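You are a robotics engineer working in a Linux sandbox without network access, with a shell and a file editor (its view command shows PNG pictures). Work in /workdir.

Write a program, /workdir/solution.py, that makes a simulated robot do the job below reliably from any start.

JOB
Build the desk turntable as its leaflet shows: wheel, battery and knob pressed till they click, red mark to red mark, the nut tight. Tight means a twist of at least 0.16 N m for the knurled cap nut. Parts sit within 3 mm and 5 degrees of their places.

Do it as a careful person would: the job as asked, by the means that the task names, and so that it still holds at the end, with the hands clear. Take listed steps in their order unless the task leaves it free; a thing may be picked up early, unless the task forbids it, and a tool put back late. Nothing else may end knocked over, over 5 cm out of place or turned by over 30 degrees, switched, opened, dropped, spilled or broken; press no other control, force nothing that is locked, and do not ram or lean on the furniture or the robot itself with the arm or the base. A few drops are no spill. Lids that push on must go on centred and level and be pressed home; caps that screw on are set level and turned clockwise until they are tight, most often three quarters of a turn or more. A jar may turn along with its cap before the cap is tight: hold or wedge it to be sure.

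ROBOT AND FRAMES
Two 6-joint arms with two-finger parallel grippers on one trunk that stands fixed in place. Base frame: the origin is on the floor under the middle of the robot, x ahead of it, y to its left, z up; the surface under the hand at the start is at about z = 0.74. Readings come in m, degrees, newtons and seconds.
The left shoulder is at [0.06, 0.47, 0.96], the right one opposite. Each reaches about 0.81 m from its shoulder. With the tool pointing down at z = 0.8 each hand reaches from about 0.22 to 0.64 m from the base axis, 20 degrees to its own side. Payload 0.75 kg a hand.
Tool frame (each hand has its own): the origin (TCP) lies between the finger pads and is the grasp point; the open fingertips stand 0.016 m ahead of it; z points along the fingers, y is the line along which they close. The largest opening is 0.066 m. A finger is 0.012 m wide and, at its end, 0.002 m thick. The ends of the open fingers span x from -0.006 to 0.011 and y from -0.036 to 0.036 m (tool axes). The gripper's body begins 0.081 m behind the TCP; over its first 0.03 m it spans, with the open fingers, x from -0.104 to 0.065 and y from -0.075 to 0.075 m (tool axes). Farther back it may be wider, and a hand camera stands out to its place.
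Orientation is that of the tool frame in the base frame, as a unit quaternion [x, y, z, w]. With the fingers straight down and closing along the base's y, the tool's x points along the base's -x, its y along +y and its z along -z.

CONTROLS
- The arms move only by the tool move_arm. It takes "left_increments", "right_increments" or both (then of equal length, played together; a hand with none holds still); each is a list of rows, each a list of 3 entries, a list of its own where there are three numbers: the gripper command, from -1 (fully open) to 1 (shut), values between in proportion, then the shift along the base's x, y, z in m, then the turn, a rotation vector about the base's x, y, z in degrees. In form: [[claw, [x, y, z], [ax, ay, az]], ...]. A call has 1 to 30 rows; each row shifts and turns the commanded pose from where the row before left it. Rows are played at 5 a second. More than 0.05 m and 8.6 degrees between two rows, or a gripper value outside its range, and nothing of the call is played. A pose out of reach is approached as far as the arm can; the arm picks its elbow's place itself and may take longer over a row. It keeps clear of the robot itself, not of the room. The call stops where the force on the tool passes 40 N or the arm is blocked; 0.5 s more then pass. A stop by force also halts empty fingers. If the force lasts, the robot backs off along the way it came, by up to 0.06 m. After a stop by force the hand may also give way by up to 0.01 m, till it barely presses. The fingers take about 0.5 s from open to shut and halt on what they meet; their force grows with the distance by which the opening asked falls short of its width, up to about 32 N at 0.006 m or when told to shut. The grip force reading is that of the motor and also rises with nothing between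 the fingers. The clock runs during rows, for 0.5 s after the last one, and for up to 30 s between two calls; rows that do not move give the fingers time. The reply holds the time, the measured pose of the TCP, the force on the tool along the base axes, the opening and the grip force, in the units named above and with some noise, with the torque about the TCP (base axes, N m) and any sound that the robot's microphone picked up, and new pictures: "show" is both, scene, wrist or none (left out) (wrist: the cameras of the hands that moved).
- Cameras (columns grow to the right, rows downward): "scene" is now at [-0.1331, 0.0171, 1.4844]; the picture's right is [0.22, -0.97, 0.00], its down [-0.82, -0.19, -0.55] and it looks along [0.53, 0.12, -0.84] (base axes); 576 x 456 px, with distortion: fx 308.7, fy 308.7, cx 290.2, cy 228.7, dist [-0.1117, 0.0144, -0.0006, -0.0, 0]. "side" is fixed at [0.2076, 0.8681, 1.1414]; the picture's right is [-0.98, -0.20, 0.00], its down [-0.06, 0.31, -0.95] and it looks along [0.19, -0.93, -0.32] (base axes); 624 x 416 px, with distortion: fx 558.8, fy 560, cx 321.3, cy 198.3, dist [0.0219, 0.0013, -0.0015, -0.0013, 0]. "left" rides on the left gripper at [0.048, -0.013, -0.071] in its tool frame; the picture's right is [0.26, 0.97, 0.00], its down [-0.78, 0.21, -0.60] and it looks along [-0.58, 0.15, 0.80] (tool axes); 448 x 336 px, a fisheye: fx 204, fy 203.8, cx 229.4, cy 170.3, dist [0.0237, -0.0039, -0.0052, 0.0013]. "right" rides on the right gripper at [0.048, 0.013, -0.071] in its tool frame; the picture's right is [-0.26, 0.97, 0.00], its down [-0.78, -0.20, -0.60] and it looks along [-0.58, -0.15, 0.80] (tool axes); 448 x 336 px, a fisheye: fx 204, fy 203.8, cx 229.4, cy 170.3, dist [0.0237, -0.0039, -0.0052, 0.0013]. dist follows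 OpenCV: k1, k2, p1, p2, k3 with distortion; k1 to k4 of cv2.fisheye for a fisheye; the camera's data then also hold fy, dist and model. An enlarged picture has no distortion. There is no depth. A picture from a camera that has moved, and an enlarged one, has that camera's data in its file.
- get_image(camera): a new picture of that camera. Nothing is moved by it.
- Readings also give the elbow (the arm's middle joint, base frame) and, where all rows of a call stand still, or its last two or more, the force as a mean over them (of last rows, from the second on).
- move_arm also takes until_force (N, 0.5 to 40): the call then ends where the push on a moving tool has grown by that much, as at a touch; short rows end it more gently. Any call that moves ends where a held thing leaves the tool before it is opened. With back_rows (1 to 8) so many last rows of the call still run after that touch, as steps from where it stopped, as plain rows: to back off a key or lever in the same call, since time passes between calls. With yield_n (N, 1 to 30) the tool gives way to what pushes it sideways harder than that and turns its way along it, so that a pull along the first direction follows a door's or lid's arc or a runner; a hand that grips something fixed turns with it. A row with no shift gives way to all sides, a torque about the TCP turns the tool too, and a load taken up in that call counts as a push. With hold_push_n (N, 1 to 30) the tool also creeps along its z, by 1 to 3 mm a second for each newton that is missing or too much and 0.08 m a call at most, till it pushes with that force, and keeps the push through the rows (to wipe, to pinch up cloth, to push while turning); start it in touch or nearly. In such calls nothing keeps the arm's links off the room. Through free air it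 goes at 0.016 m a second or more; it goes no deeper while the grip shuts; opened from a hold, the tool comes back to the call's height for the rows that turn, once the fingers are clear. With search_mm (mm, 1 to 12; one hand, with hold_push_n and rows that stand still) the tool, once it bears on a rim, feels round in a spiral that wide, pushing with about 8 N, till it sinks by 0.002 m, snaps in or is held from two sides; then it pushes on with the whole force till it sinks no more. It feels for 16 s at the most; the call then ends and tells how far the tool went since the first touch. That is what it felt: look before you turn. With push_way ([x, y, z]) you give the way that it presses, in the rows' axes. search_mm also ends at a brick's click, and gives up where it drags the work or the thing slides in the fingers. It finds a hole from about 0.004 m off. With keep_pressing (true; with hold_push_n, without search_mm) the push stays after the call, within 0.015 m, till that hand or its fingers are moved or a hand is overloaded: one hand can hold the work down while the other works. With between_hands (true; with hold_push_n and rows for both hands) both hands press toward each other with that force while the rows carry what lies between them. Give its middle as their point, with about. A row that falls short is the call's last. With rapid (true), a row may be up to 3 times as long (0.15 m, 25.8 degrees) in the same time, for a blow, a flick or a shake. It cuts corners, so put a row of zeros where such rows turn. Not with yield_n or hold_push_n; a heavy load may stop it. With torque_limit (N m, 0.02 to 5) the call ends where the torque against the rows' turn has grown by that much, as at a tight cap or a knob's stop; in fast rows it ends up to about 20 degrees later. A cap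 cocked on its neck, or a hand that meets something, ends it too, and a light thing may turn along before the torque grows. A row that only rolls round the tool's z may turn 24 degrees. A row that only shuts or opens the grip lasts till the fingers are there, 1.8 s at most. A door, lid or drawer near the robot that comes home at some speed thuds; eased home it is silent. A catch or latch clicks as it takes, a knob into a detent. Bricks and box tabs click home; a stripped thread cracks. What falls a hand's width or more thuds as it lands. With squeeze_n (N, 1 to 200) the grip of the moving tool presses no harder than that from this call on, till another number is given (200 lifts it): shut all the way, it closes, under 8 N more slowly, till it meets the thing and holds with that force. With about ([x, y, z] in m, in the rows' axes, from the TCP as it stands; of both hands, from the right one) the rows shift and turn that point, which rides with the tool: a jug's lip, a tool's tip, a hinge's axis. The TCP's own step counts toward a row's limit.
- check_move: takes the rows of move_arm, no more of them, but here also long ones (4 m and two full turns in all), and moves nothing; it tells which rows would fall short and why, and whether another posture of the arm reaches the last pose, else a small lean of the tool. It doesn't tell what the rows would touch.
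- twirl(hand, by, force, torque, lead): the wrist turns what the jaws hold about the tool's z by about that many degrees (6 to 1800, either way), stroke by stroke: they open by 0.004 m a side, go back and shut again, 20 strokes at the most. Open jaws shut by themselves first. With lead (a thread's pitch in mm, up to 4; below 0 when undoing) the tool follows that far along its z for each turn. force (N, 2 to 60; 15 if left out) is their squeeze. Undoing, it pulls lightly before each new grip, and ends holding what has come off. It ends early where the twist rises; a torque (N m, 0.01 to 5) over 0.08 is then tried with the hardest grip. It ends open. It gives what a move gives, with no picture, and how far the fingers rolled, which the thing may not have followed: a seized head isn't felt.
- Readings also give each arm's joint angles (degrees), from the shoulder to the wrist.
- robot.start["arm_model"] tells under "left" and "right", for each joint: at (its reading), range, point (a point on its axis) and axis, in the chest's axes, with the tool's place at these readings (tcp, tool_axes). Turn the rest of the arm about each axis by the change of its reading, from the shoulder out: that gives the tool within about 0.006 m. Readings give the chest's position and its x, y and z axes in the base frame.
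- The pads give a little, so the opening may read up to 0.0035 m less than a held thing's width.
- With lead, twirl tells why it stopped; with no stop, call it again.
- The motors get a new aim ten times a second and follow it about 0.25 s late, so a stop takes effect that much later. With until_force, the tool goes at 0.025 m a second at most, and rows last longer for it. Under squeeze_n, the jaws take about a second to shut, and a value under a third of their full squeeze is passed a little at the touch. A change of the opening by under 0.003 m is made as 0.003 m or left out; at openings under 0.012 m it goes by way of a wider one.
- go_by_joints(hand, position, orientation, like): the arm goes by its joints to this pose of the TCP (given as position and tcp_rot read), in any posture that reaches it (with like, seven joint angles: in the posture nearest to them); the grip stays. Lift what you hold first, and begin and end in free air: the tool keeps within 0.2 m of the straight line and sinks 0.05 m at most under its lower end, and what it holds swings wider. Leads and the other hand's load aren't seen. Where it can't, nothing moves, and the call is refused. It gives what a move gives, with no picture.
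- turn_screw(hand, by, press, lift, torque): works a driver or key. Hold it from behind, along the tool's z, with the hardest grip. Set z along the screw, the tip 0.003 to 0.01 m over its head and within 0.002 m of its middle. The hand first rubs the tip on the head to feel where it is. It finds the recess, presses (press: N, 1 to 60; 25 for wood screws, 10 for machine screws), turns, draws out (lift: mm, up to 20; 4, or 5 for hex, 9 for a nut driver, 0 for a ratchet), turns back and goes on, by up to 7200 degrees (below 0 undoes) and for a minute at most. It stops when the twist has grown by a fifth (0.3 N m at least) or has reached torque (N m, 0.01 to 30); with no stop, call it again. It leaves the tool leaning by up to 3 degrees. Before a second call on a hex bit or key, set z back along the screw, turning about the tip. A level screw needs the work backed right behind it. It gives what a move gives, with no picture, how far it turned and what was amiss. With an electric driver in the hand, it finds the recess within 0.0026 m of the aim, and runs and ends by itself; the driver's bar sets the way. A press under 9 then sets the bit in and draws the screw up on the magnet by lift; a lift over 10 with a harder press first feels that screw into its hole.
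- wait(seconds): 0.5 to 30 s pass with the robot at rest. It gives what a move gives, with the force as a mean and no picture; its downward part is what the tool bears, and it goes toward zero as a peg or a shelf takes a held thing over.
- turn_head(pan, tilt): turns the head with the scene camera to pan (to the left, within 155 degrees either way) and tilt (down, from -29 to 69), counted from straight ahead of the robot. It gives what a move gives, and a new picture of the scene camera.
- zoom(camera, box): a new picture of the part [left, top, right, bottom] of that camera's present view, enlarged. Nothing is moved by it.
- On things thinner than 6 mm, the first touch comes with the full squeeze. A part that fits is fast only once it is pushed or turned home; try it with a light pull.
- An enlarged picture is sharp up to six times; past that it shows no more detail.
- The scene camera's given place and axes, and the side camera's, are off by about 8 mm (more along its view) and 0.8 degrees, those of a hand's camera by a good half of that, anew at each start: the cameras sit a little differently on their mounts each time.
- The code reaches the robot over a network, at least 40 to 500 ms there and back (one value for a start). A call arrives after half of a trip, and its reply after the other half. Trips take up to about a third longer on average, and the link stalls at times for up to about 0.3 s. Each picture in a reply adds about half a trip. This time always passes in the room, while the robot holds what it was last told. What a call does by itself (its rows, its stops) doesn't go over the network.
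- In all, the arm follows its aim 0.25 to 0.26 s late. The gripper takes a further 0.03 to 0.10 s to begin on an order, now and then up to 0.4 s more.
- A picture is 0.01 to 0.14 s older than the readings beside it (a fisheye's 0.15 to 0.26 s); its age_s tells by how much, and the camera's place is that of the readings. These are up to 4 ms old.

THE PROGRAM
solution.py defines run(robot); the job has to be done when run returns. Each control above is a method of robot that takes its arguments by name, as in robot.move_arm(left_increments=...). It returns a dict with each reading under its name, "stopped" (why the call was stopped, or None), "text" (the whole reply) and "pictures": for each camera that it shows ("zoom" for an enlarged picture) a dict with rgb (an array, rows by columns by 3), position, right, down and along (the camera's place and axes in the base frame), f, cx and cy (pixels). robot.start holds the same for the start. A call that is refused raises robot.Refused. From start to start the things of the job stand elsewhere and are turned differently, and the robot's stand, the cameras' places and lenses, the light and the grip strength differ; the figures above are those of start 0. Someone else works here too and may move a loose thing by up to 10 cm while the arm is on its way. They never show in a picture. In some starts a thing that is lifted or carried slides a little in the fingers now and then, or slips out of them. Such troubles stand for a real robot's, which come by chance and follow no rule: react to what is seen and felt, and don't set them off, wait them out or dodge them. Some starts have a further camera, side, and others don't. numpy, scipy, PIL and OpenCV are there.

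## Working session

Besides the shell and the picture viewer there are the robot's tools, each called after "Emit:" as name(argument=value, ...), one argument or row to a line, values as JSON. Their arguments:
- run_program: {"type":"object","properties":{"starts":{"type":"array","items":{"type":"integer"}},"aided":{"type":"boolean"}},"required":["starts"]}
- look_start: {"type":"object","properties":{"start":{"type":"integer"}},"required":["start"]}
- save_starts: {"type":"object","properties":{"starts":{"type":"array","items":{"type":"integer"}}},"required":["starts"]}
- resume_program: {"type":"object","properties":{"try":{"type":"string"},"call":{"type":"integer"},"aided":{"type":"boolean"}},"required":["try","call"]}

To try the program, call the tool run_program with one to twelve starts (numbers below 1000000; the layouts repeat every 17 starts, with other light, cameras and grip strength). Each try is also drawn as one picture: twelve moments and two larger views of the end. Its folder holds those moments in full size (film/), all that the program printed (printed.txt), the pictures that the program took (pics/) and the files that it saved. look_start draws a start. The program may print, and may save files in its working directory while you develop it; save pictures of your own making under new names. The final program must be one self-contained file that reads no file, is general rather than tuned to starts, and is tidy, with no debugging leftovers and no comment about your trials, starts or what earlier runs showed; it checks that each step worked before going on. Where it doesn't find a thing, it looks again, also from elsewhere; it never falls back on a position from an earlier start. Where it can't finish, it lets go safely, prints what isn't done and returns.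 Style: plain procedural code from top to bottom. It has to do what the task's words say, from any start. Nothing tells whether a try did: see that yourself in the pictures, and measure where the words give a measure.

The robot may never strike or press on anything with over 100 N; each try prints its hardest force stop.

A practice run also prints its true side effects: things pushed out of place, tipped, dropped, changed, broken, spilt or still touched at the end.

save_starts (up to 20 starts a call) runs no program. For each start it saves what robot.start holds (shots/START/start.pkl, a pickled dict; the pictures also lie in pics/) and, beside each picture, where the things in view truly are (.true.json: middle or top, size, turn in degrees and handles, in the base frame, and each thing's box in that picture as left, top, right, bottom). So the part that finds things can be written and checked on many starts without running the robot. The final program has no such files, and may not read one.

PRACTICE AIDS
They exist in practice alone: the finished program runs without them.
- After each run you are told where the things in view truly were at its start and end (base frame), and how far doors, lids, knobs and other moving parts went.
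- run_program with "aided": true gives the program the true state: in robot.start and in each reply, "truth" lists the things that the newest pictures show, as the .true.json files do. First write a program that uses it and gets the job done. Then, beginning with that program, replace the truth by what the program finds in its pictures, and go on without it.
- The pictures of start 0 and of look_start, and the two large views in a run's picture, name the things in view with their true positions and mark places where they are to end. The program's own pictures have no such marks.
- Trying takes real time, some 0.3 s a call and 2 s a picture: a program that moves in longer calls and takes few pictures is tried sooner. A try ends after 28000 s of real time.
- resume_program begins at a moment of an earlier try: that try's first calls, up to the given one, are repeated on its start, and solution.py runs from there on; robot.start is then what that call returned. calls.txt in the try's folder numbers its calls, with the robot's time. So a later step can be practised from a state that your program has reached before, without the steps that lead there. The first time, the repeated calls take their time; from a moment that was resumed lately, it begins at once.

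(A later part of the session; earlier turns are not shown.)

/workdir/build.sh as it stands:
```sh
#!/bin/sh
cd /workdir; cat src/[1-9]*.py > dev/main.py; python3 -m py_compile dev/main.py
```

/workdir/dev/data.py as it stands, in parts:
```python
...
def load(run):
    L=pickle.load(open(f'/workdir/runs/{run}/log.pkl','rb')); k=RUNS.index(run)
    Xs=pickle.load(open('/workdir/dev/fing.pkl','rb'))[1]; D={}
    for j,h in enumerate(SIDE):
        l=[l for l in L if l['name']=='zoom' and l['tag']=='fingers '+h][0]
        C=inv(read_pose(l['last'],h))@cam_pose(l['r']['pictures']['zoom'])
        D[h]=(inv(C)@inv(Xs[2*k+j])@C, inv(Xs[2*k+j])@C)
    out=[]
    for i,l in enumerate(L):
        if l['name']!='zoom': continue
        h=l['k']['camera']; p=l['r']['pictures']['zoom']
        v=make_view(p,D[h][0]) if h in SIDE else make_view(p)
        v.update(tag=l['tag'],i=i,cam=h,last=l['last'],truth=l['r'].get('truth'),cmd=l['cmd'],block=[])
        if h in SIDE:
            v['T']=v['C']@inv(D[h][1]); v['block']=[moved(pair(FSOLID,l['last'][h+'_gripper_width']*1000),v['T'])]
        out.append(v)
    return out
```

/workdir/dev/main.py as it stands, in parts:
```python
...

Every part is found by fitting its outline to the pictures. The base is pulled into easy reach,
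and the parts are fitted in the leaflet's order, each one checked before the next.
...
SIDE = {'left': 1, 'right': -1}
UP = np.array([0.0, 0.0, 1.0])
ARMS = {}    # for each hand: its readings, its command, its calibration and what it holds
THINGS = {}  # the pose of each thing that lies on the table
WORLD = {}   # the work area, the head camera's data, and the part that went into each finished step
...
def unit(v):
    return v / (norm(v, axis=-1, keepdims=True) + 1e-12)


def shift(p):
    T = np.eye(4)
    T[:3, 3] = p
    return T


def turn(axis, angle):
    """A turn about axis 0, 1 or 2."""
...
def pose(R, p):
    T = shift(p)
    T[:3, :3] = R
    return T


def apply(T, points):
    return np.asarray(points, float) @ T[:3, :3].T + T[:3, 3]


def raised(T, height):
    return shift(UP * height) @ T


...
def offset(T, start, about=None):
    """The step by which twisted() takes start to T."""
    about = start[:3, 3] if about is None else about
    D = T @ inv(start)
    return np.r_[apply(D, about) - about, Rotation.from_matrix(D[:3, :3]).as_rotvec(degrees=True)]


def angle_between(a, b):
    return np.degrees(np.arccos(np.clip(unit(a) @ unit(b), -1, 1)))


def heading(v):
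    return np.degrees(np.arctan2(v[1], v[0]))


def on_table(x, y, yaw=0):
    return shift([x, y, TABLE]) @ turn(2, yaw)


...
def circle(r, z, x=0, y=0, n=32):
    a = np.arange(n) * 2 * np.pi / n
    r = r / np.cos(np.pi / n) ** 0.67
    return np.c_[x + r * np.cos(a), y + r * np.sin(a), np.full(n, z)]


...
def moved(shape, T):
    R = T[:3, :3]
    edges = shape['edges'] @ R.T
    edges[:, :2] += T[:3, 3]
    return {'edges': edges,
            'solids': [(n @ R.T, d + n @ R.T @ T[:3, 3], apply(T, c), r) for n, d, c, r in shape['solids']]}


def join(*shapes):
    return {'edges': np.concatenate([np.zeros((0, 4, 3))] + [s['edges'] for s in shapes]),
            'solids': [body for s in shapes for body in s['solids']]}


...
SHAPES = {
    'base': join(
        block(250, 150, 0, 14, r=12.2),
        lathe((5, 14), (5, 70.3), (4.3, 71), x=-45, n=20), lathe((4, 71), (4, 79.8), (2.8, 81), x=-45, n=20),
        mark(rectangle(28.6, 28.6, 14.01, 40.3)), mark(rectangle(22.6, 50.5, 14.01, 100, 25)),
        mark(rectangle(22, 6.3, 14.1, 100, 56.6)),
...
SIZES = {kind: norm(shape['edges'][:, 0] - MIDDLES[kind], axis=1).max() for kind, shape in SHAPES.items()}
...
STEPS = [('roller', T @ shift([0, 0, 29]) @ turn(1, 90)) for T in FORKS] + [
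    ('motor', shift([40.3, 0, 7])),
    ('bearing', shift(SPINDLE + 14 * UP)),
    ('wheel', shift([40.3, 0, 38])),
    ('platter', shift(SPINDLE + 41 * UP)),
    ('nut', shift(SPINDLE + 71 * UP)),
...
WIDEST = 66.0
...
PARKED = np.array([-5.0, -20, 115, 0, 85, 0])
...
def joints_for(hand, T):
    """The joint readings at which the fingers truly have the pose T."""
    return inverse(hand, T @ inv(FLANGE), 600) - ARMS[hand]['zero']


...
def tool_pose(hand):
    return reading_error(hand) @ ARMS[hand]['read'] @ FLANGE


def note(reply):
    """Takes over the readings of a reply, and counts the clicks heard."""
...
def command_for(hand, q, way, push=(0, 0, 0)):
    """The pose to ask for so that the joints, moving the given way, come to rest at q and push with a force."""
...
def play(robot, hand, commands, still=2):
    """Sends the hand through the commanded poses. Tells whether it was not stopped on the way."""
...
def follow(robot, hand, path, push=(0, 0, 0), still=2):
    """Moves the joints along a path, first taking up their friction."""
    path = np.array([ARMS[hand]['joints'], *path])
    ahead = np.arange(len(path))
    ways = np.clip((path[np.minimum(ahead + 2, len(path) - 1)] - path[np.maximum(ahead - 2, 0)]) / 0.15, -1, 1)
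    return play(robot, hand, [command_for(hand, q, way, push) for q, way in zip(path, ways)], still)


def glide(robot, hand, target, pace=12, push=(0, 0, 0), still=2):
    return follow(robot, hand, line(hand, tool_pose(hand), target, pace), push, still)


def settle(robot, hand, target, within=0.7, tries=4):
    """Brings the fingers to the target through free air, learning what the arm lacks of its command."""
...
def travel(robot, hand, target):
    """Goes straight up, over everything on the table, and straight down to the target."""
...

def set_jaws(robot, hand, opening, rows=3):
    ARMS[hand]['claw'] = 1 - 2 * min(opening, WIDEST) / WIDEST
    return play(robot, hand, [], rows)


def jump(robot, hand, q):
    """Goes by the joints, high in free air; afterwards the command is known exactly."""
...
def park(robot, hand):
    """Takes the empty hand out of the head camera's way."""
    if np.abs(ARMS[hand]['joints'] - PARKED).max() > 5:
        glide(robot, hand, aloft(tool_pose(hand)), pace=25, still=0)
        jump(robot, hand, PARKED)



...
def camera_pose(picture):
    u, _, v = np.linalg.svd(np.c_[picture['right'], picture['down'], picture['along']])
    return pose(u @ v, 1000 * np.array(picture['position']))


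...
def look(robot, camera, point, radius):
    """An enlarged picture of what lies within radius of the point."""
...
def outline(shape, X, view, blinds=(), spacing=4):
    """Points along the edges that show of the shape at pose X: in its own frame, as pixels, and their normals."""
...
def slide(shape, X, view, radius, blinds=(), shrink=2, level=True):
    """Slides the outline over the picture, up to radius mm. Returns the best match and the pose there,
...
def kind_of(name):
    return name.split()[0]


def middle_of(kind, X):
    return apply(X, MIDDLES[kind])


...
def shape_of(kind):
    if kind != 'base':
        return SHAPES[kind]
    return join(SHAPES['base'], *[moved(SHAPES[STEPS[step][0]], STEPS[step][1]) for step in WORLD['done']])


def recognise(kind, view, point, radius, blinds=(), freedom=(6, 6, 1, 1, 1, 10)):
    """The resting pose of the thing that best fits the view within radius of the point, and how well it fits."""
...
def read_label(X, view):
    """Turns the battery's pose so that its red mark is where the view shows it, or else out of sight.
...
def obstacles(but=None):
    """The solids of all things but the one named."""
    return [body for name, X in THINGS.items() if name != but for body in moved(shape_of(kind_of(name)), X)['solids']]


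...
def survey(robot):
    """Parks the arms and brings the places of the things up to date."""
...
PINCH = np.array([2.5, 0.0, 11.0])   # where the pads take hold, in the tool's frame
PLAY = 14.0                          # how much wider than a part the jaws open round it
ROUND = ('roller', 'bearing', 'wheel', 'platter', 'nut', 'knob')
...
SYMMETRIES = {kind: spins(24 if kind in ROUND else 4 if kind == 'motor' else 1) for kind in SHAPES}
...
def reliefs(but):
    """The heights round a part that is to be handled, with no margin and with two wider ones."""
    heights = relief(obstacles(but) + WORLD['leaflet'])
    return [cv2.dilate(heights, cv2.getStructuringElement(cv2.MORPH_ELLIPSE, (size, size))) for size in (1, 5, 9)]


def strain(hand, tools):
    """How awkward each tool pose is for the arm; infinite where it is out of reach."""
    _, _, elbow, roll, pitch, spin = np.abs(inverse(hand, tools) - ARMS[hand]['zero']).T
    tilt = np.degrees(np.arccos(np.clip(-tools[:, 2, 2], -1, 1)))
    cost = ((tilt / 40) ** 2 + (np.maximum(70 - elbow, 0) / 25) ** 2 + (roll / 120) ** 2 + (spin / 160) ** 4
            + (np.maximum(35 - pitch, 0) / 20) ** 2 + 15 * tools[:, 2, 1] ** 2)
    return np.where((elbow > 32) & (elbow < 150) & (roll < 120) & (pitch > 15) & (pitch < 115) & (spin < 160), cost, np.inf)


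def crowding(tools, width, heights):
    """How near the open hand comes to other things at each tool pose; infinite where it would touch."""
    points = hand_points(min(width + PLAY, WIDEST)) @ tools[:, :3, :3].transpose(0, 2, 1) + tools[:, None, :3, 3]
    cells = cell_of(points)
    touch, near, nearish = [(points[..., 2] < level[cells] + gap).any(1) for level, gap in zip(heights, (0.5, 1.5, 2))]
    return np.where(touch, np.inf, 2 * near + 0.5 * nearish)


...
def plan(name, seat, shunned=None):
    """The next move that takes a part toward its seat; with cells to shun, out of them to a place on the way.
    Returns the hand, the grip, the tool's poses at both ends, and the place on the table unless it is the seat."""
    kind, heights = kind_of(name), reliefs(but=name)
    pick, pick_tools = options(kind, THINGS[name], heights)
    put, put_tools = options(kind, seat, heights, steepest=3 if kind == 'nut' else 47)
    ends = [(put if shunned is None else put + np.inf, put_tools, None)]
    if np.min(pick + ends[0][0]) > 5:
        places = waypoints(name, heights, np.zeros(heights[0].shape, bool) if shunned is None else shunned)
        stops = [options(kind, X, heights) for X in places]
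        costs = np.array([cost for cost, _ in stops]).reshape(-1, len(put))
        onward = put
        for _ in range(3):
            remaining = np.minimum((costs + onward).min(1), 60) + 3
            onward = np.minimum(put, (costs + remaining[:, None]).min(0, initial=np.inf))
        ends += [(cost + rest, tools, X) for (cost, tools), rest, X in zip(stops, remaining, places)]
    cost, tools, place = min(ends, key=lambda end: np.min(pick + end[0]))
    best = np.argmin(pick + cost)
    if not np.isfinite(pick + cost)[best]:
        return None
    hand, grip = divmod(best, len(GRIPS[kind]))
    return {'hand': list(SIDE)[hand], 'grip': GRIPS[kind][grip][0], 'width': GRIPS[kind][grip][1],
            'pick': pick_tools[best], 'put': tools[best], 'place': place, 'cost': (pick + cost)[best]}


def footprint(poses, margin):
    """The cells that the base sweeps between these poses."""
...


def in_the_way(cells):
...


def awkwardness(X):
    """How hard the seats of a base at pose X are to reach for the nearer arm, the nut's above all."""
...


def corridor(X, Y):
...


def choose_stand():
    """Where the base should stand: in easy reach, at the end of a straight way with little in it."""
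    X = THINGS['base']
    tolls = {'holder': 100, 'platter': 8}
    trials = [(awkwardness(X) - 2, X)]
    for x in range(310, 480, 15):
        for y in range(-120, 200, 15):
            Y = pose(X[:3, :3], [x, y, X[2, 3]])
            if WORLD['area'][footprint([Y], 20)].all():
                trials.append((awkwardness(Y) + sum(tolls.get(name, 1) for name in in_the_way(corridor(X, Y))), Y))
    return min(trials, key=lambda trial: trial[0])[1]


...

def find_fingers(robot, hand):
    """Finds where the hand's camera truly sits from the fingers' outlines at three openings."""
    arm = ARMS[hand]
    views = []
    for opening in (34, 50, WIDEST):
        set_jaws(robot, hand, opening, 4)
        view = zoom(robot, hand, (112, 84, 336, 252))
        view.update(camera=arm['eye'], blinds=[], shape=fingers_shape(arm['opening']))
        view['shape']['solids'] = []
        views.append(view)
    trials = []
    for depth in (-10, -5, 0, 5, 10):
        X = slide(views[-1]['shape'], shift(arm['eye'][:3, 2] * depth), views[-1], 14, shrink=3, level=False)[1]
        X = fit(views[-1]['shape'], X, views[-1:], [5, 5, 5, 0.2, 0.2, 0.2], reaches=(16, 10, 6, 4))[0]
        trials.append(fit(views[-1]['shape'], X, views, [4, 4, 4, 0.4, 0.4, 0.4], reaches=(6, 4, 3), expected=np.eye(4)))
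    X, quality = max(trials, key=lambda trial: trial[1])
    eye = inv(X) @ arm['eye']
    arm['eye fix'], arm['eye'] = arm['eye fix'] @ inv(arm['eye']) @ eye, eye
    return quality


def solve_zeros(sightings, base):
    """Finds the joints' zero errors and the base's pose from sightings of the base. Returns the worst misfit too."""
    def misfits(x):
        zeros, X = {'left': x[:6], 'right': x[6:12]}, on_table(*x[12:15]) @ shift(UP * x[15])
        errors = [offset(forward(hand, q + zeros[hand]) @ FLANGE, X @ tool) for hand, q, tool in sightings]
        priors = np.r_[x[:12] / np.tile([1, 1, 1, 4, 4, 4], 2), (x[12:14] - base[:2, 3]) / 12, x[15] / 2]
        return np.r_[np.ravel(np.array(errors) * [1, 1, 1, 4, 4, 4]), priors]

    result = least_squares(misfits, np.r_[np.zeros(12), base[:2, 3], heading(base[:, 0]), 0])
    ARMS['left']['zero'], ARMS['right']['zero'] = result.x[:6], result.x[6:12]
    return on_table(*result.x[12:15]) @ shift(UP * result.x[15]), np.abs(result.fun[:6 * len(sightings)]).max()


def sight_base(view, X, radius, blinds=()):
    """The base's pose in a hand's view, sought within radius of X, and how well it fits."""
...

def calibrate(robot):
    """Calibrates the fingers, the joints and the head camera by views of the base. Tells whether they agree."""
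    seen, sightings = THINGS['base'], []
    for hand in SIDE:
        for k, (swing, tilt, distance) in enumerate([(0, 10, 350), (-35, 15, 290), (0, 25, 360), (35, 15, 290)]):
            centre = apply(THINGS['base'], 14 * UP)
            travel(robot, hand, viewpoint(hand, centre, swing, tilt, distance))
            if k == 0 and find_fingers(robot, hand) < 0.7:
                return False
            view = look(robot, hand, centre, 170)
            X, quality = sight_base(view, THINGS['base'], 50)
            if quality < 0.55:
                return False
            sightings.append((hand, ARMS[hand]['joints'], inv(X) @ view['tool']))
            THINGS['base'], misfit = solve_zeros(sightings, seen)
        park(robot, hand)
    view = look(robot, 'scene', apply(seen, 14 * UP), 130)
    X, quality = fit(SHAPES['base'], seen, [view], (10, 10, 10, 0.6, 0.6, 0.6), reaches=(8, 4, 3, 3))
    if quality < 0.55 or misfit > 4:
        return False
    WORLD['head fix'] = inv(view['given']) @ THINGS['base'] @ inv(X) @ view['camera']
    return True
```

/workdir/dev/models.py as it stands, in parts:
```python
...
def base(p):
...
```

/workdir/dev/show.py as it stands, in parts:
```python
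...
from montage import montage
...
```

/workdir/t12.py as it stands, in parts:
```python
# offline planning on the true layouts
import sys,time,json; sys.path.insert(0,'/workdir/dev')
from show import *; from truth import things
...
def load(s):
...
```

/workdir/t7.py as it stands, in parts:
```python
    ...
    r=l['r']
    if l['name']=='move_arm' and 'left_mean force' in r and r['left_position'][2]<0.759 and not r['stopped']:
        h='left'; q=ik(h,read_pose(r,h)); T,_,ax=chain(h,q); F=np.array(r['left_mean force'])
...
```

```bash
cd /workdir && cat > src/8_handling.py <<'E'
# ---------------------------------------------------------------- handling

HOVER = 45.0
# How high over its seat a part first meets it, and the forces with which it is pressed home.
ENTRY = {'roller': 15, 'motor': 7, 'bearing': 67, 'wheel': 9, 'platter': 40, 'nut': 10, 'guard': 14, 'knob': 12, 'battery': 8}
CLICKING = ('wheel', 'knob', 'battery')


def nearest_alike(kind, goal, X):
    """The pose as good as the goal that a part reaches from pose X by the least turn."""
    if kind not in ROUND:
        return max(goal @ SYMMETRIES[kind], key=lambda Y: np.trace(Y[:3, :3].T @ X[:3, :3]))
    axis = goal[:3, 2] * (-1 if kind == 'roller' and goal[:3, 2] @ X[:3, 2] < 0 else 1)
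    return pose(Rotation.align_vectors([axis], [X[:3, 2]])[0].as_matrix() @ X[:3, :3], goal[:3, 3])


def refine(name, view, radius):
    """A lying thing's pose in a hand's view, sought within radius of where it was, and how well it fits."""
    shape, X, blinds = shape_of(kind_of(name)), THINGS[name], obstacles(but=name)
    start = slide(shape, X, view, radius, blinds, 3)[1]
    return max((fit(shape, Y, [view], (6, 6, 1, 1, 1, 10), blinds, (12, 6, 4, 3)) for Y in (X, start)), key=lambda trial: trial[1])


def inspect(robot, hand, name):
    """Brings the places of a thing and its neighbours up to date by the hand's camera. Tells whether it is there."""
    kind = kind_of(name)
    middle = middle_of(kind, THINGS[name])
    view = look(robot, hand, middle, SIZES[kind] + 45)
    for other in [other for other in THINGS if other != name]:
        if norm(middle_of(kind_of(other), THINGS[other]) - middle) < SIZES[kind_of(other)] + 45:
            X, quality = refine(other, view, 6)
            if quality > 0.6 and len(outline(SHAPES[kind_of(other)], X, view)[0]) > 80:
                THINGS[other] = X
    X, quality = refine(name, view, 12)
    if quality < 0.6 and kind != 'base':
        X, quality = max((X, quality), recognise(kind, view, middle, 20, obstacles(but=name)), key=lambda trial: trial[1])
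    if quality < 0.45:
        del THINGS[name]
        return False
    THINGS[name] = read_label(X, view)[0] if kind == 'battery' else X
    return True


def let_go(robot, hand, rise=HOVER):
    """Opens the jaws where the hand stands and lifts it clear."""
    arm = ARMS[hand]
    set_jaws(robot, hand, arm['width'] + PLAY, 4)
    glide(robot, hand, raised(tool_pose(hand), rise))


def pick(robot, name, seat, shunned=None):
    """Takes hold of a thing for its next move. Returns that move, or None if it did not work."""
    kind, move = kind_of(name), None
    for _ in range(3):
        move = plan(name, seat, shunned)
        if move is None:
            return None
        hand, arm = move['hand'], ARMS[move['hand']]
        park(robot, 'left' if hand == 'right' else 'right')
        arm['claw'], arm['width'] = claw_for(move['width'] + PLAY), move['width']
        if not travel(robot, hand, raised(move['pick'], HOVER)) or not inspect(robot, hand, name):
            return None
        target = nearest_alike(kind, THINGS[name], move['pick'] @ inv(move['grip'])) @ move['grip']
        change = offset(target, move['pick'])
        cost = strain(hand, target[None], slack=3) + crowding(target[None], move['width'], reliefs(but=name))
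        if norm(change[:3]) < 20 and norm(change[3:]) < 15 and np.isfinite(cost):
            break
    else:
        return None
    settle(robot, hand, raised(target, 22), within=1.5, tries=3)
    if glide(robot, hand, target, pace=8):
        settle(robot, hand, target, within=2, tries=1)
        set_jaws(robot, hand, 0, 5)
        if -5 < arm['opening'] - move['width'] < 2.5 and arm['opening'] > 1:
            arm['held'] = inv(tool_pose(hand)) @ THINGS.pop(name)
            arm['held'][1, 3] -= apply(arm['held'] @ move['grip'], PINCH)[1]
            return move
    let_go(robot, hand)
    return None


def find_held(robot, hand, kind):
    """Brings the pose of the part in the fingers up to date. Tells whether it is still there."""
    arm, shape = ARMS[hand], SHAPES[kind]
    if arm['opening'] < max(arm['width'] - 6, 1):
        return False
    view = look(robot, hand, middle_of(kind, tool_pose(hand) @ arm['held']), SIZES[kind] + 8)
    X, freedom = view['tool'] @ arm['held'], (3, 3, 3, 5, 5, 5)
    trials = [fit(shape, start, [view], freedom, (), (reach, 12, 6, 4, 3), expected=X, spacing=6)
              for start, reach in ((X, 12), (slide(shape, X, view, 8, shrink=5, level=False)[1], 24))]
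    X, quality = max(trials, key=lambda trial: trial[1])
    if quality > 0.3:
        arm['held'] = inv(view['tool']) @ X
    return quality > 0.3


def tool_for(hand, kind, goal):
    """The tool's pose that puts the held part at the goal."""
    held = ARMS[hand]['held']
    return nearest_alike(kind, goal, tool_pose(hand) @ held) @ inv(held)


def set_down(robot, hand, name, place):
    """Stands the held part on the table."""
    kind = kind_of(name)
    if find_held(robot, hand, kind):
        THINGS[name] = nearest_alike(kind, place, tool_pose(hand) @ ARMS[hand]['held'])
    glide(robot, hand, tool_for(hand, kind, place), pace=8)
    let_go(robot, hand)


def find_base(robot, hand, seat, blinds):
    """Brings the base's pose up to date by the hand's camera. Returns the view, or None if the base is not there."""
    view = look(robot, hand, apply(THINGS['base'], seat[:3, 3] * [0.7, 0.7, 0] + 20 * UP), 110)
    X, quality = fit(shape_of('base'), THINGS['base'], [view], (4, 4, 4, 1, 1, 2), blinds, (8, 4, 3, 3))
    if quality < 0.6:
        X, quality = max((X, quality), sight_base(view, THINGS['base'], 30, blinds), key=lambda trial: trial[1])
    if quality < 0.45:
        return None
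    THINGS['base'] = X
    return view


def press(robot, hand, target, force):
    """Pushes down with a force that grows evenly, and eases off again."""
    q, way = joints_for(hand, target), np.sign(joints_for(hand, raised(target, -5)) - joints_for(hand, target))
    play(robot, hand, [command_for(hand, q, way * (f > 0), -f * UP) for f in np.r_[np.arange(2, force, 3), force, force, force]], still=0)
    follow(robot, hand, [ARMS[hand]['joints']] * 3)


def height_over(hand, target):
    return tool_pose(hand)[2, 3] - target[2, 3]


def insert(robot, hand, step):
    """Lines the held part up over its seat by sight and lowers it in. Tells whether it went in."""
    (kind, seat), arm = STEPS[step], ARMS[hand]
    entry = ENTRY[kind]
    for attempt in range(6):
        if not find_held(robot, hand, kind):
            return False
        find_base(robot, hand, seat, moved(SHAPES[kind], tool_pose(hand) @ arm['held'])['solids'])
        target = tool_for(hand, kind, THINGS['base'] @ seat)
        settle(robot, hand, raised(target, entry + 3), within=0.6, tries=6)
        glide(robot, hand, raised(target, entry - 7), pace=2.5)
        if height_over(hand, target) < entry - 3.5:
            return glide(robot, hand, target, pace=5)
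        glide(robot, hand, raised(target, entry + 8))
    return False


def check_seat(robot, hand, step):
    """Looks at the part on the base. Returns its pose, or None if it is not seen, and whether it sits in its place."""
    kind, seat = STEPS[step]
    view = find_base(robot, hand, seat, moved(SHAPES[kind], THINGS['base'] @ seat)['solids'])
    if view is None:
        return None, False
    place, blinds = THINGS['base'] @ seat, moved(shape_of('base'), THINGS['base'])['solids']
    trials = [fit(SHAPES[kind], raised(place, height), [view], (1, 1, 5, 4, 4, 4), blinds, (8, 4, 3, 3)) for height in (0, 3, 7)]
    X, quality = max(trials, key=lambda trial: trial[1])
    error = offset(X, nearest_alike(kind, place, X))
    return (X, norm(error[:3]) < 2.2 and norm(error[3:]) < 4) if quality > 0.4 else (None, False)


def tighten(robot, hand):
    reply = note(robot.twirl(hand=hand, by=1080, force=15, torque=0.22, lead=1.25))
    ARMS[hand]['command'] = ARMS[hand]['read']


def mount(robot, hand, name, step):
    """Fits the held part. Tells whether it then sits in its place."""
    kind, seat = STEPS[step]
    clicks = WORLD['clicks']
    if not insert(robot, hand, step):
        return False
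    for force in (10, 20, 30) if kind in CLICKING else (4,):
        if WORLD['clicks'] == clicks:
            press(robot, hand, tool_for(hand, kind, THINGS['base'] @ seat), force)
    if kind == 'nut':
        tighten(robot, hand)
    let_go(robot, hand, rise=max(HOVER, ENTRY[kind] + 10))
    check_seat(robot, hand, step)
    WORLD['done'][step] = name
    return True


def advance(robot, name, step, stand=None, shunned=None):
    """Makes one move with a part: to its seat if that can be done, else to a better place on the table."""
    kind, seat = STEPS[step]
    move = pick(robot, name, (THINGS['base'] if stand is None else stand) @ seat, shunned)
    if move is None:
        return
    hand = move['hand']
    glide(robot, hand, raised(tool_pose(hand), 15), pace=6, still=0)
    travel(robot, hand, raised(move['put'], 25 if move['place'] is not None else ENTRY[kind] + 14))
    if move['place'] is not None:
        set_down(robot, hand, name, move['place'])
    elif not mount(robot, hand, name, step):
        raise RuntimeError('mount failed')


def pull_base(robot, stand):
    """Slides the base by its spindle to its new stand."""
    move = pick(robot, 'base', stand)
    if move is not None:
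        hand = move['hand']
        here = tool_pose(hand)
        target = shift((stand - here @ ARMS[hand]['held'])[:3, 3] * [1, 1, 0]) @ here
        glide(robot, hand, target, pace=8, push=3 * unit((target - here)[:3, 3]))
        follow(robot, hand, [ARMS[hand]['joints']] * 2)
        THINGS['base'] = tool_pose(hand) @ ARMS[hand]['held']
        let_go(robot, hand, rise=60)
        THINGS['base'] = on_table(*THINGS['base'][:2, 3], heading(THINGS['base'][:, 0]))
        inspect(robot, hand, 'base')


def make_room(robot, stand):
    """Moves one part out of the base's way or, with the way clear, the base itself."""
    way = corridor(THINGS['base'], stand)
    shunned = way | footprint([stand], 25)
    for name in in_the_way(way):
        steps = [step for step, (kind, _) in enumerate(STEPS) if kind == kind_of(name)]
        if steps and plan(name, stand @ STEPS[steps[0]][1], shunned):
            return advance(robot, name, steps[0], stand, shunned)
    pull_base(robot, stand)


E
cat > src/9_run.py <<'E'
# ---------------------------------------------------------------- the job

def wake(robot):
    WORLD.update({'done': {}, 'clicks': 0, 'head fix': np.eye(4), 'calibrated': False})
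    for hand in SIDE:
        ARMS[hand] = {'zero': np.zeros(6), 'trim': np.zeros(6), 'claw': -1, 'eye fix': np.eye(4),
                      'lens': robot.start['pictures'][hand]}
    note(robot.start)
    for hand, arm in ARMS.items():
        arm['eye'] = inv(tool_pose(hand)) @ camera_pose(arm['lens'])
        jump(robot, hand, PARKED)
    WORLD['lens'] = robot.turn_head(pan=0, tilt=50)['pictures']['scene']


def next_move(robot):
    """Looks over the table and does the one thing that is due."""
    survey(robot)
    if 'base' not in THINGS:
        return
    if not WORLD['calibrated']:
        WORLD['calibrated'] = calibrate(robot)
        THINGS.clear()
        return
    stand = choose_stand() if awkwardness(THINGS['base']) > 3 and len(WORLD['done']) < 5 else THINGS['base']
    if stand is not THINGS['base']:
        return make_room(robot, stand)
    step = len(WORLD['done'])
    kind, seat = STEPS[step]
    moves = {name: plan(name, THINGS['base'] @ seat) for name in THINGS if kind_of(name) == kind}
    names = [name for name in moves if moves[name]]
    if names:
        advance(robot, min(names, key=lambda name: moves[name]['cost']), step)


def run(robot):
    wake(robot)
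    for _ in range(40):
        if len(WORLD['done']) < len(STEPS):
            next_move(robot)
E
python3 - <<'E'
p='/workdir/src/3_arms.py'; s=open(p).read()
s=s.replace('''def set_jaws(robot, hand, opening, rows=3):
    ARMS[hand]['claw'] = 1 - 2 * min(opening, WIDEST) / WIDEST
''','''def claw_for(opening):
    return 1 - 2 * min(opening, WIDEST) / WIDEST


def set_jaws(robot, hand, opening, rows=3):
    ARMS[hand]['claw'] = claw_for(opening)
''')
open(p,'w').write(s)
p='/workdir/src/6_planning.py'; s=open(p).read()
s=s.replace('def strain(hand, tools):','def strain(hand, tools, slack=0):')
s=s.replace('''    return np.where((elbow > 32) & (elbow < 150) & (roll < 120) & (pitch > 15) & (pitch < 115) & (spin < 160), cost, np.inf)''',
'''    margin = np.min([(elbow - 32) / 2, 150 - elbow, 120 - roll, pitch - 15, 115 - pitch, (160 - spin) / 3], 0)
    return np.where(margin > -slack, cost, np.inf)''')
s=s.replace("""                trials.append((awkwardness(Y) + sum(tolls.get(name, 1) for name in in_the_way(corridor(X, Y))), Y))""",
"""                toll = sum(tolls.get(name, 1) for name in in_the_way(corridor(X, Y)))
                trials.append((awkwardness(Y) + toll + norm((Y - X)[:2, 3]) / 150, Y))""")
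s=s.replace("""    if np.min(pick + ends[0][0]) > 5:""","""    if np.min(pick + ends[0][0]) > 5 and kind != 'base':""")
open(p,'w').write(s)
E
cat > dev/harness.py <<'E'
"""Dev harness: logs, overlays, checkpoints, replay."""
import sys, os, time, pickle, copy, traceback, glob
sys.path.insert(0,'/workdir/dev')
import numpy as np, cv2
import main as M
np.set_printoptions(precision=1,suppress=True,linewidth=200)
S=dict(call=0,t=0,depth=0,log=None,fits=[],truth={},save=True,npic=0,replies={},last=None)
def log(*a):
    print(f"[{S['call']:4d} {S['t']:6.1f}]"+'  '*S['depth'],*a,file=S['log'],flush=True)
class Proxy:
    def __init__(s,robot): s.robot=robot; s.start=robot.start; s.Refused=robot.Refused
    def __getattr__(s,name):
        def call(**k):
            S['call']+=1
            try: r=getattr(s.robot,name)(**k)
            except s.Refused as e: log('REFUSED',name,e); raise
            S['t']=r.get('time_s',S['t'])
            if 'left_position' in r: S['last']=r
            if S['save']:
                with open('replies.pkl','ab') as f:
                    pickle.dump((S['call'],name,k,{**r,'pictures':{c:{a:b for a,b in p.items() if a!='rgb' or name=='turn_head'} for c,p in r.get('pictures',{}).items()}}),f)
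            extra=[l for l in r['text'].split('\n') if not l.startswith(('time_s','left_','right_','chest','head pan')) and l.strip()]
            if name!='zoom' and (r.get('stopped') or extra and name!='turn_head' and extra!=['ok']): log('<<',name,r.get('stopped'),' | '.join(extra)[:300])
            seen={}
            for t in r.get('truth') or []: seen.setdefault(t['name'],[]).append(t)
            S['truth'].update(seen)
            return r
        return call
def short(a):
    if isinstance(a,np.ndarray):
        if a.shape==(4,4): return f"<{a[0,3]:.1f},{a[1,3]:.1f},{a[2,3]:.1f} t{M.angle_between(a[:3,2],M.UP*np.sign(a[2,2]+1e-9)):.1f} y{M.heading(a[:,0]):.0f}>"
        return str(a) if a.size<8 else '.'
    if isinstance(a,dict): return ('{'+' '.join(f'{k}={short(v)}' for k,v in a.items() if k!='grip')+'}') if 'grip' in a else '.'
    if isinstance(a,tuple): return '('+' '.join(map(short,a))+')'
    if isinstance(a,(float,np.floating)): return f'{a:.2f}'
    if isinstance(a,(str,int,bool,np.bool_,np.integer)) or a is None: return str(a)
    return ''
def overlay(tag):
    byview={}
    for shape,X,q,views,blinds in S['fits']:
        for v in views:
            e=byview.setdefault(id(v),(v,{}))[1]; k=len(shape['edges'])
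            if k not in e or q>e[k][2]: e[k]=(shape,X,q,blinds)
    S['fits'].clear()
    for v,e in byview.values():
        im=np.clip(v['image'],0,255).astype('u1'); y=14
        for shape,X,q,blinds in e.values():
            for u in M.outline(v.get('shape',shape),X,v,blinds,5)[1]: cv2.circle(im,(int(u[0]*16),int(u[1]*16)),12,(255,0,255),-1,cv2.LINE_AA,4)
        cv2.putText(im,f"{v.get('call',0)} {tag} "+' '.join(f'{x[2]:.2f}' for x in e.values()),(3,14),0,0.5,(255,0,0),1,cv2.LINE_AA)
        cv2.imwrite(f"{S['dir']}/{v.get('call',0):04d}_{tag}.jpg",im[...,::-1],[1,92])
    return [[round(x[2],2) for x in e.values()] for v,e in byview.values()]
def trace(name,pic=False,post=None,enter=False):
    if not hasattr(M,name): return
    f=getattr(M,name)
    def g(*a,**k):
        args=' '.join(filter(None,map(short,a)))
        if enter: log(name,args); S['depth']+=1
        if pic: S['fits'].clear()
        try: r=f(*a,**k)
        finally: S['depth']-=enter
        o=overlay(name) if pic else ''
        p=post(r,*a,**k) if post else ''
        if p is not None: log('=',name,'' if enter else args,'->',short(r),o,p)
        return r
    setattr(M,name,g)
def miss(r,robot,hand,target,*a,**k):
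    L=S['last']; return f"err{M.offset(M.tool_pose(hand),target)} F{np.array(L[hand+'_wrist_force'])}"
def state(): return copy.deepcopy((M.ARMS,M.THINGS,{k:v for k,v in M.WORLD.items()}))
def restore(st):
    for d,s in zip((M.ARMS,M.THINGS,M.WORLD),copy.deepcopy(st)): d.clear(); d.update(s)
def checkpoint():
    if S['save']: pickle.dump(state(),open(f"cp/{S['call']:04d}.pkl",'wb'))
def install(dir='ov',logfile='log.txt'):
    S['log']=open(logfile,'w') if logfile else sys.stdout; S['dir']=dir; os.makedirs(dir,exist_ok=True)
    if S['save']: os.makedirs('cp',exist_ok=True)
    fit=M.fit
    def fit2(shape,X,views,freedom,blinds=(),*a,**k):
        r=fit(shape,X,views,freedom,blinds,*a,**k); S['fits'].append((shape,r[0],r[1],views,blinds)); return r
    M.fit=fit2
    zoom=M.zoom
    def zoom2(*a,**k):
        v=zoom(*a,**k); v['call']=S['call']; return v
    M.zoom=zoom2
    ov=M.overview
    def ov2(*a,**k):
        S['view']=ov(*a,**k); return S['view']
    M.overview=ov2
    def surveyed(r,*a,**k):
        S['fits'].clear(); v=S['view']; im=np.clip(v['image'],0,255).astype('u1')
        for n,X in M.THINGS.items():
            for u in M.outline(M.shape_of(M.kind_of(n)),X,v,M.obstacles(n),3)[1]: cv2.circle(im,(int(u[0]*16),int(u[1]*16)),8,(255,0,255),-1,cv2.LINE_AA,4)
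        cv2.imwrite(f"{S['dir']}/{v['call']:04d}_survey.jpg",im[...,::-1],[1,92])
        return 'missing '+str([n for n in M.NAMES if n not in M.THINGS and n not in M.WORLD['done'].values()])
    trace('survey',post=surveyed); trace('search',post=lambda r,robot,n,*a:short(M.THINGS.get(n)))
    for n in ('calibrate','advance','pick','mount','insert','pull_base','set_down','tighten','put_back','push_home','nudge'): trace(n,enter=True)
    trace('find_fingers'); trace('choose_stand'); trace('plan'); trace('solve_zeros',post=lambda *a:str([M.ARMS[h]['zero'] for h in M.SIDE]))
    trace('inspect',True,lambda r,robot,h,n:short(M.THINGS.get(n)))
    trace('find_held',True,lambda r,robot,h,*a:f"{M.ARMS[h]['held'][:3,3]} z{M.ARMS[h]['held'][:3,2]*57.3} w{M.ARMS[h]['opening']:.1f}")
    trace('find_base',True,lambda *a:short(M.THINGS.get('base')))
    trace('check_seat',True,lambda r,robot,h,step,*a:'' if r[0] is None else str(M.offset(r[0],M.nearest_alike(M.STEPS[step][0],M.THINGS['base']@M.STEPS[step][1],r[0]))))
    for n in ('glide','settle','travel','press'): trace(n,post=miss)
    trace('set_jaws',post=lambda r,robot,h,*a:f"w{M.ARMS[h]['opening']:.1f}")
    for n in ('next_move','mount','tighten'):
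        def wrap(f,n=n):
            def g(*a,**k):
                log('---- CHECKPOINT',n,S['call']); checkpoint(); return f(*a,**k)
            return g
        setattr(M,n,wrap(getattr(M,n)))
def go(robot,body=None,resume=None):
    install(); p=Proxy(robot)
    if resume:
        restore(pickle.load(open(f'/workdir/runs/{resume[0]}/cp/{resume[1]:04d}.pkl','rb'))); S['call']=resume[1]; S['last']=robot.start
        M.wake=lambda r:None
    t=time.time()
    try: (body or M.run)(p)
    except Exception as e:
        log(traceback.format_exc()); print('EXC',repr(e)[:200])
    print('done',len(M.WORLD['done']),'calls',S['call'],'t',S['t'],'real',round(time.time()-t))
class Replay:
    class Refused(Exception): pass
    def __init__(s,run,call):
        s.run=f'/workdir/runs/{run}'; s.R={}; s.n=call; s.start=None
        with open(s.run+'/replies.pkl','rb') as f:
            try:
                while True: c,name,k,r=pickle.load(f); s.R[c]=(name,k,r)
            except EOFError: pass
    def __getattr__(s,name):
        def call(**k):
            s.n+=1; n,kk,r=s.R[s.n]
            if n!=name: raise StopIteration(f'diverged at {s.n}: {name} vs {n}')
            r=copy.deepcopy(r)
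            if name=='zoom': r['pictures']['zoom']['rgb']=cv2.imread(f'{s.run}/pics/{s.n:03d}_zoom.png')[...,::-1]
            return r
        return call
def replay(run,call,logfile=None):
    S['save']=False
    if S['log'] is None: install('/workdir/v/ov',logfile)
    restore(pickle.load(open(f'/workdir/runs/{run}/cp/{call:04d}.pkl','rb'))); S['call']=call
    return Proxy(Replay(run,call))
E
./build.sh; cat > solution.py <<'E'
import sys; sys.path.insert(0,'/workdir/dev')
import harness as H
def run(robot):
    H.go(robot)
E
```

```text
(no output)
```

Emit:
run_program(
  starts=[9,12],
  aided=true,
)

```text
start 9: the program ran to its end; ended at 759 s after 436 calls; force stops 0; side effects: tt nut is still touched; picture: runs/010_start9/film.png
truly, at the start (base frame, m): turntable base middle [0.484, -0.009, 0.781], turned -81.0 degrees; roller middle [0.325, -0.019, 0.752], turned -98.0 degrees; roller middle [0.51, 0.236, 0.752], turned 71.0 degrees; roller middle [0.296, 0.061, 0.752], turned 167.0 degrees; brass bearing middle [0.337, 0.227, 0.754], turned -109.0 degrees; stepper motor middle [0.303, 0.132, 0.76], turned 114.0 degrees; dotted platter middle [0.498, -0.281, 0.755], turned -9.0 degrees; wheel guard middle [0.328, -0.12, 0.768], turned -80.0 degrees; drive wheel middle [0.262, 0.234, 0.747], turned -52.0 degrees; knurled cap nut middle [0.267, 0.011, 0.748], turned -41.0 degrees; battery pack middle [0.316, -0.183, 0.751], turned -106.0 degrees; speed knob middle [0.317, -0.25, 0.75], turned -159.0 degrees; roller holder middle [0.473, 0.185, 0.756], turned -90.0 degrees; white plug middle [0.296, -0.429, 0.746], turned 0.0 degrees; white plug middle [0.25, -0.429, 0.746], turned 0.0 degrees; green plug middle [0.355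, -0.429, 0.745], turned 0.0 degrees
truly, at the end (base frame, m): turntable base middle [0.368, -0.1, 0.781], turned -73.0 degrees; roller middle [0.34, -0.009, 0.77], turned -72.0 degrees; roller middle [0.321, -0.093, 0.77], turned 48.0 degrees; roller middle [0.403, -0.068, 0.77], turned 166.0 degrees; brass bearing middle [0.354, -0.057, 0.769], turned -71.0 degrees; stepper motor middle [0.379, -0.138, 0.768], turned -163.0 degrees; dotted platter middle [0.354, -0.057, 0.797], turned 32.0 degrees; wheel guard middle [0.603, -0.193, 0.768], turned -59.0 degrees; drive wheel middle [0.379, -0.138, 0.786], turned -70.0 degrees; knurled cap nut middle [0.355, -0.056, 0.838], turned 27.0 degrees; battery pack middle [0.375, -0.298, 0.751], turned -120.0 degrees; speed knob middle [0.317, -0.25, 0.75], turned -159.0 degrees; roller holder middle [0.473, 0.185, 0.756], turned -90.0 degrees; laser module middle [0.408, 0.52, 0.761], turned -90.0 degrees; copper heat sink middle [0.408, 0.45, 0.757], turned -84.0 degrees; laser window middle [0.473, 0.5, 0.747], turned -90.0 degrees
EXC RuntimeError('mount failed')
done 7 calls 436 t 759.3 real 860

start 12: the program ran to its end; ended at 309 s after 205 calls; force stops 0; side effects: none; picture: runs/010_start12/film.png
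truly, at the start (base frame, m): turntable base middle [0.543, 0.002, 0.781], turned -80.0 degrees; roller middle [0.386, 0.203, 0.752], turned 67.0 degrees; roller middle [0.541, 0.237, 0.752], turned -74.0 degrees; roller middle [0.415, 0.253, 0.752], turned 29.0 degrees; brass bearing middle [0.318, 0.225, 0.754], turned -114.0 degrees; stepper motor middle [0.31, 0.032, 0.76], turned 114.0 degrees; dotted platter middle [0.433, -0.288, 0.755], turned 158.0 degrees; wheel guard middle [0.312, -0.111, 0.768], turned 39.0 degrees; drive wheel middle [0.414, 0.034, 0.747], turned 8.0 degrees; knurled cap nut middle [0.405, -0.104, 0.748], turned 86.0 degrees; battery pack middle [0.29, -0.201, 0.751], turned -179.0 degrees; speed knob middle [0.625, -0.174, 0.75], turned 173.0 degrees; roller holder middle [0.523, 0.185, 0.756], turned -90.0 degrees; copper heat sink middle [0.458, 0.45, 0.757], turned -84.0 degrees; white plug middle [0.3, -0.429, 0.746], turned 0.0 degrees; white plug middle [0.346, -0.429, 0.746], turned 0.0 degrees
truly, at the end (base frame, m): turntable base middle [0.373, 0.001, 0.781], turned -63.0 degrees; roller middle [0.376, 0.207, 0.752], turned 71.0 degrees; roller middle [0.541, 0.237, 0.752], turned -74.0 degrees; roller middle [0.415, 0.253, 0.752], turned 29.0 degrees; brass bearing middle [0.318, 0.225, 0.754], turned -114.0 degrees; stepper motor middle [0.534, -0.194, 0.76], turned 120.0 degrees; dotted platter middle [0.433, -0.288, 0.755], turned 158.0 degrees; wheel guard middle [0.585, -0.266, 0.768], turned -60.0 degrees; drive wheel middle [0.345, 0.222, 0.747], turned 153.0 degrees; knurled cap nut middle [0.336, -0.123, 0.748], turned 156.0 degrees; battery pack middle [0.29, -0.201, 0.751], turned -179.0 degrees; speed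 knob middle [0.625, -0.174, 0.75], turned 173.0 degrees; white lead middle [0.323, -0.544, 0.743]; white plug middle [0.3, -0.429, 0.746], turned 0.0 degrees; white plug middle [0.346, -0.429, 0.746], turned 0.0 degrees; laser module middle [0.458, 0.52, 0.761], turned -90.0 degrees
done 0 calls 205 t 230.9 real 415
```

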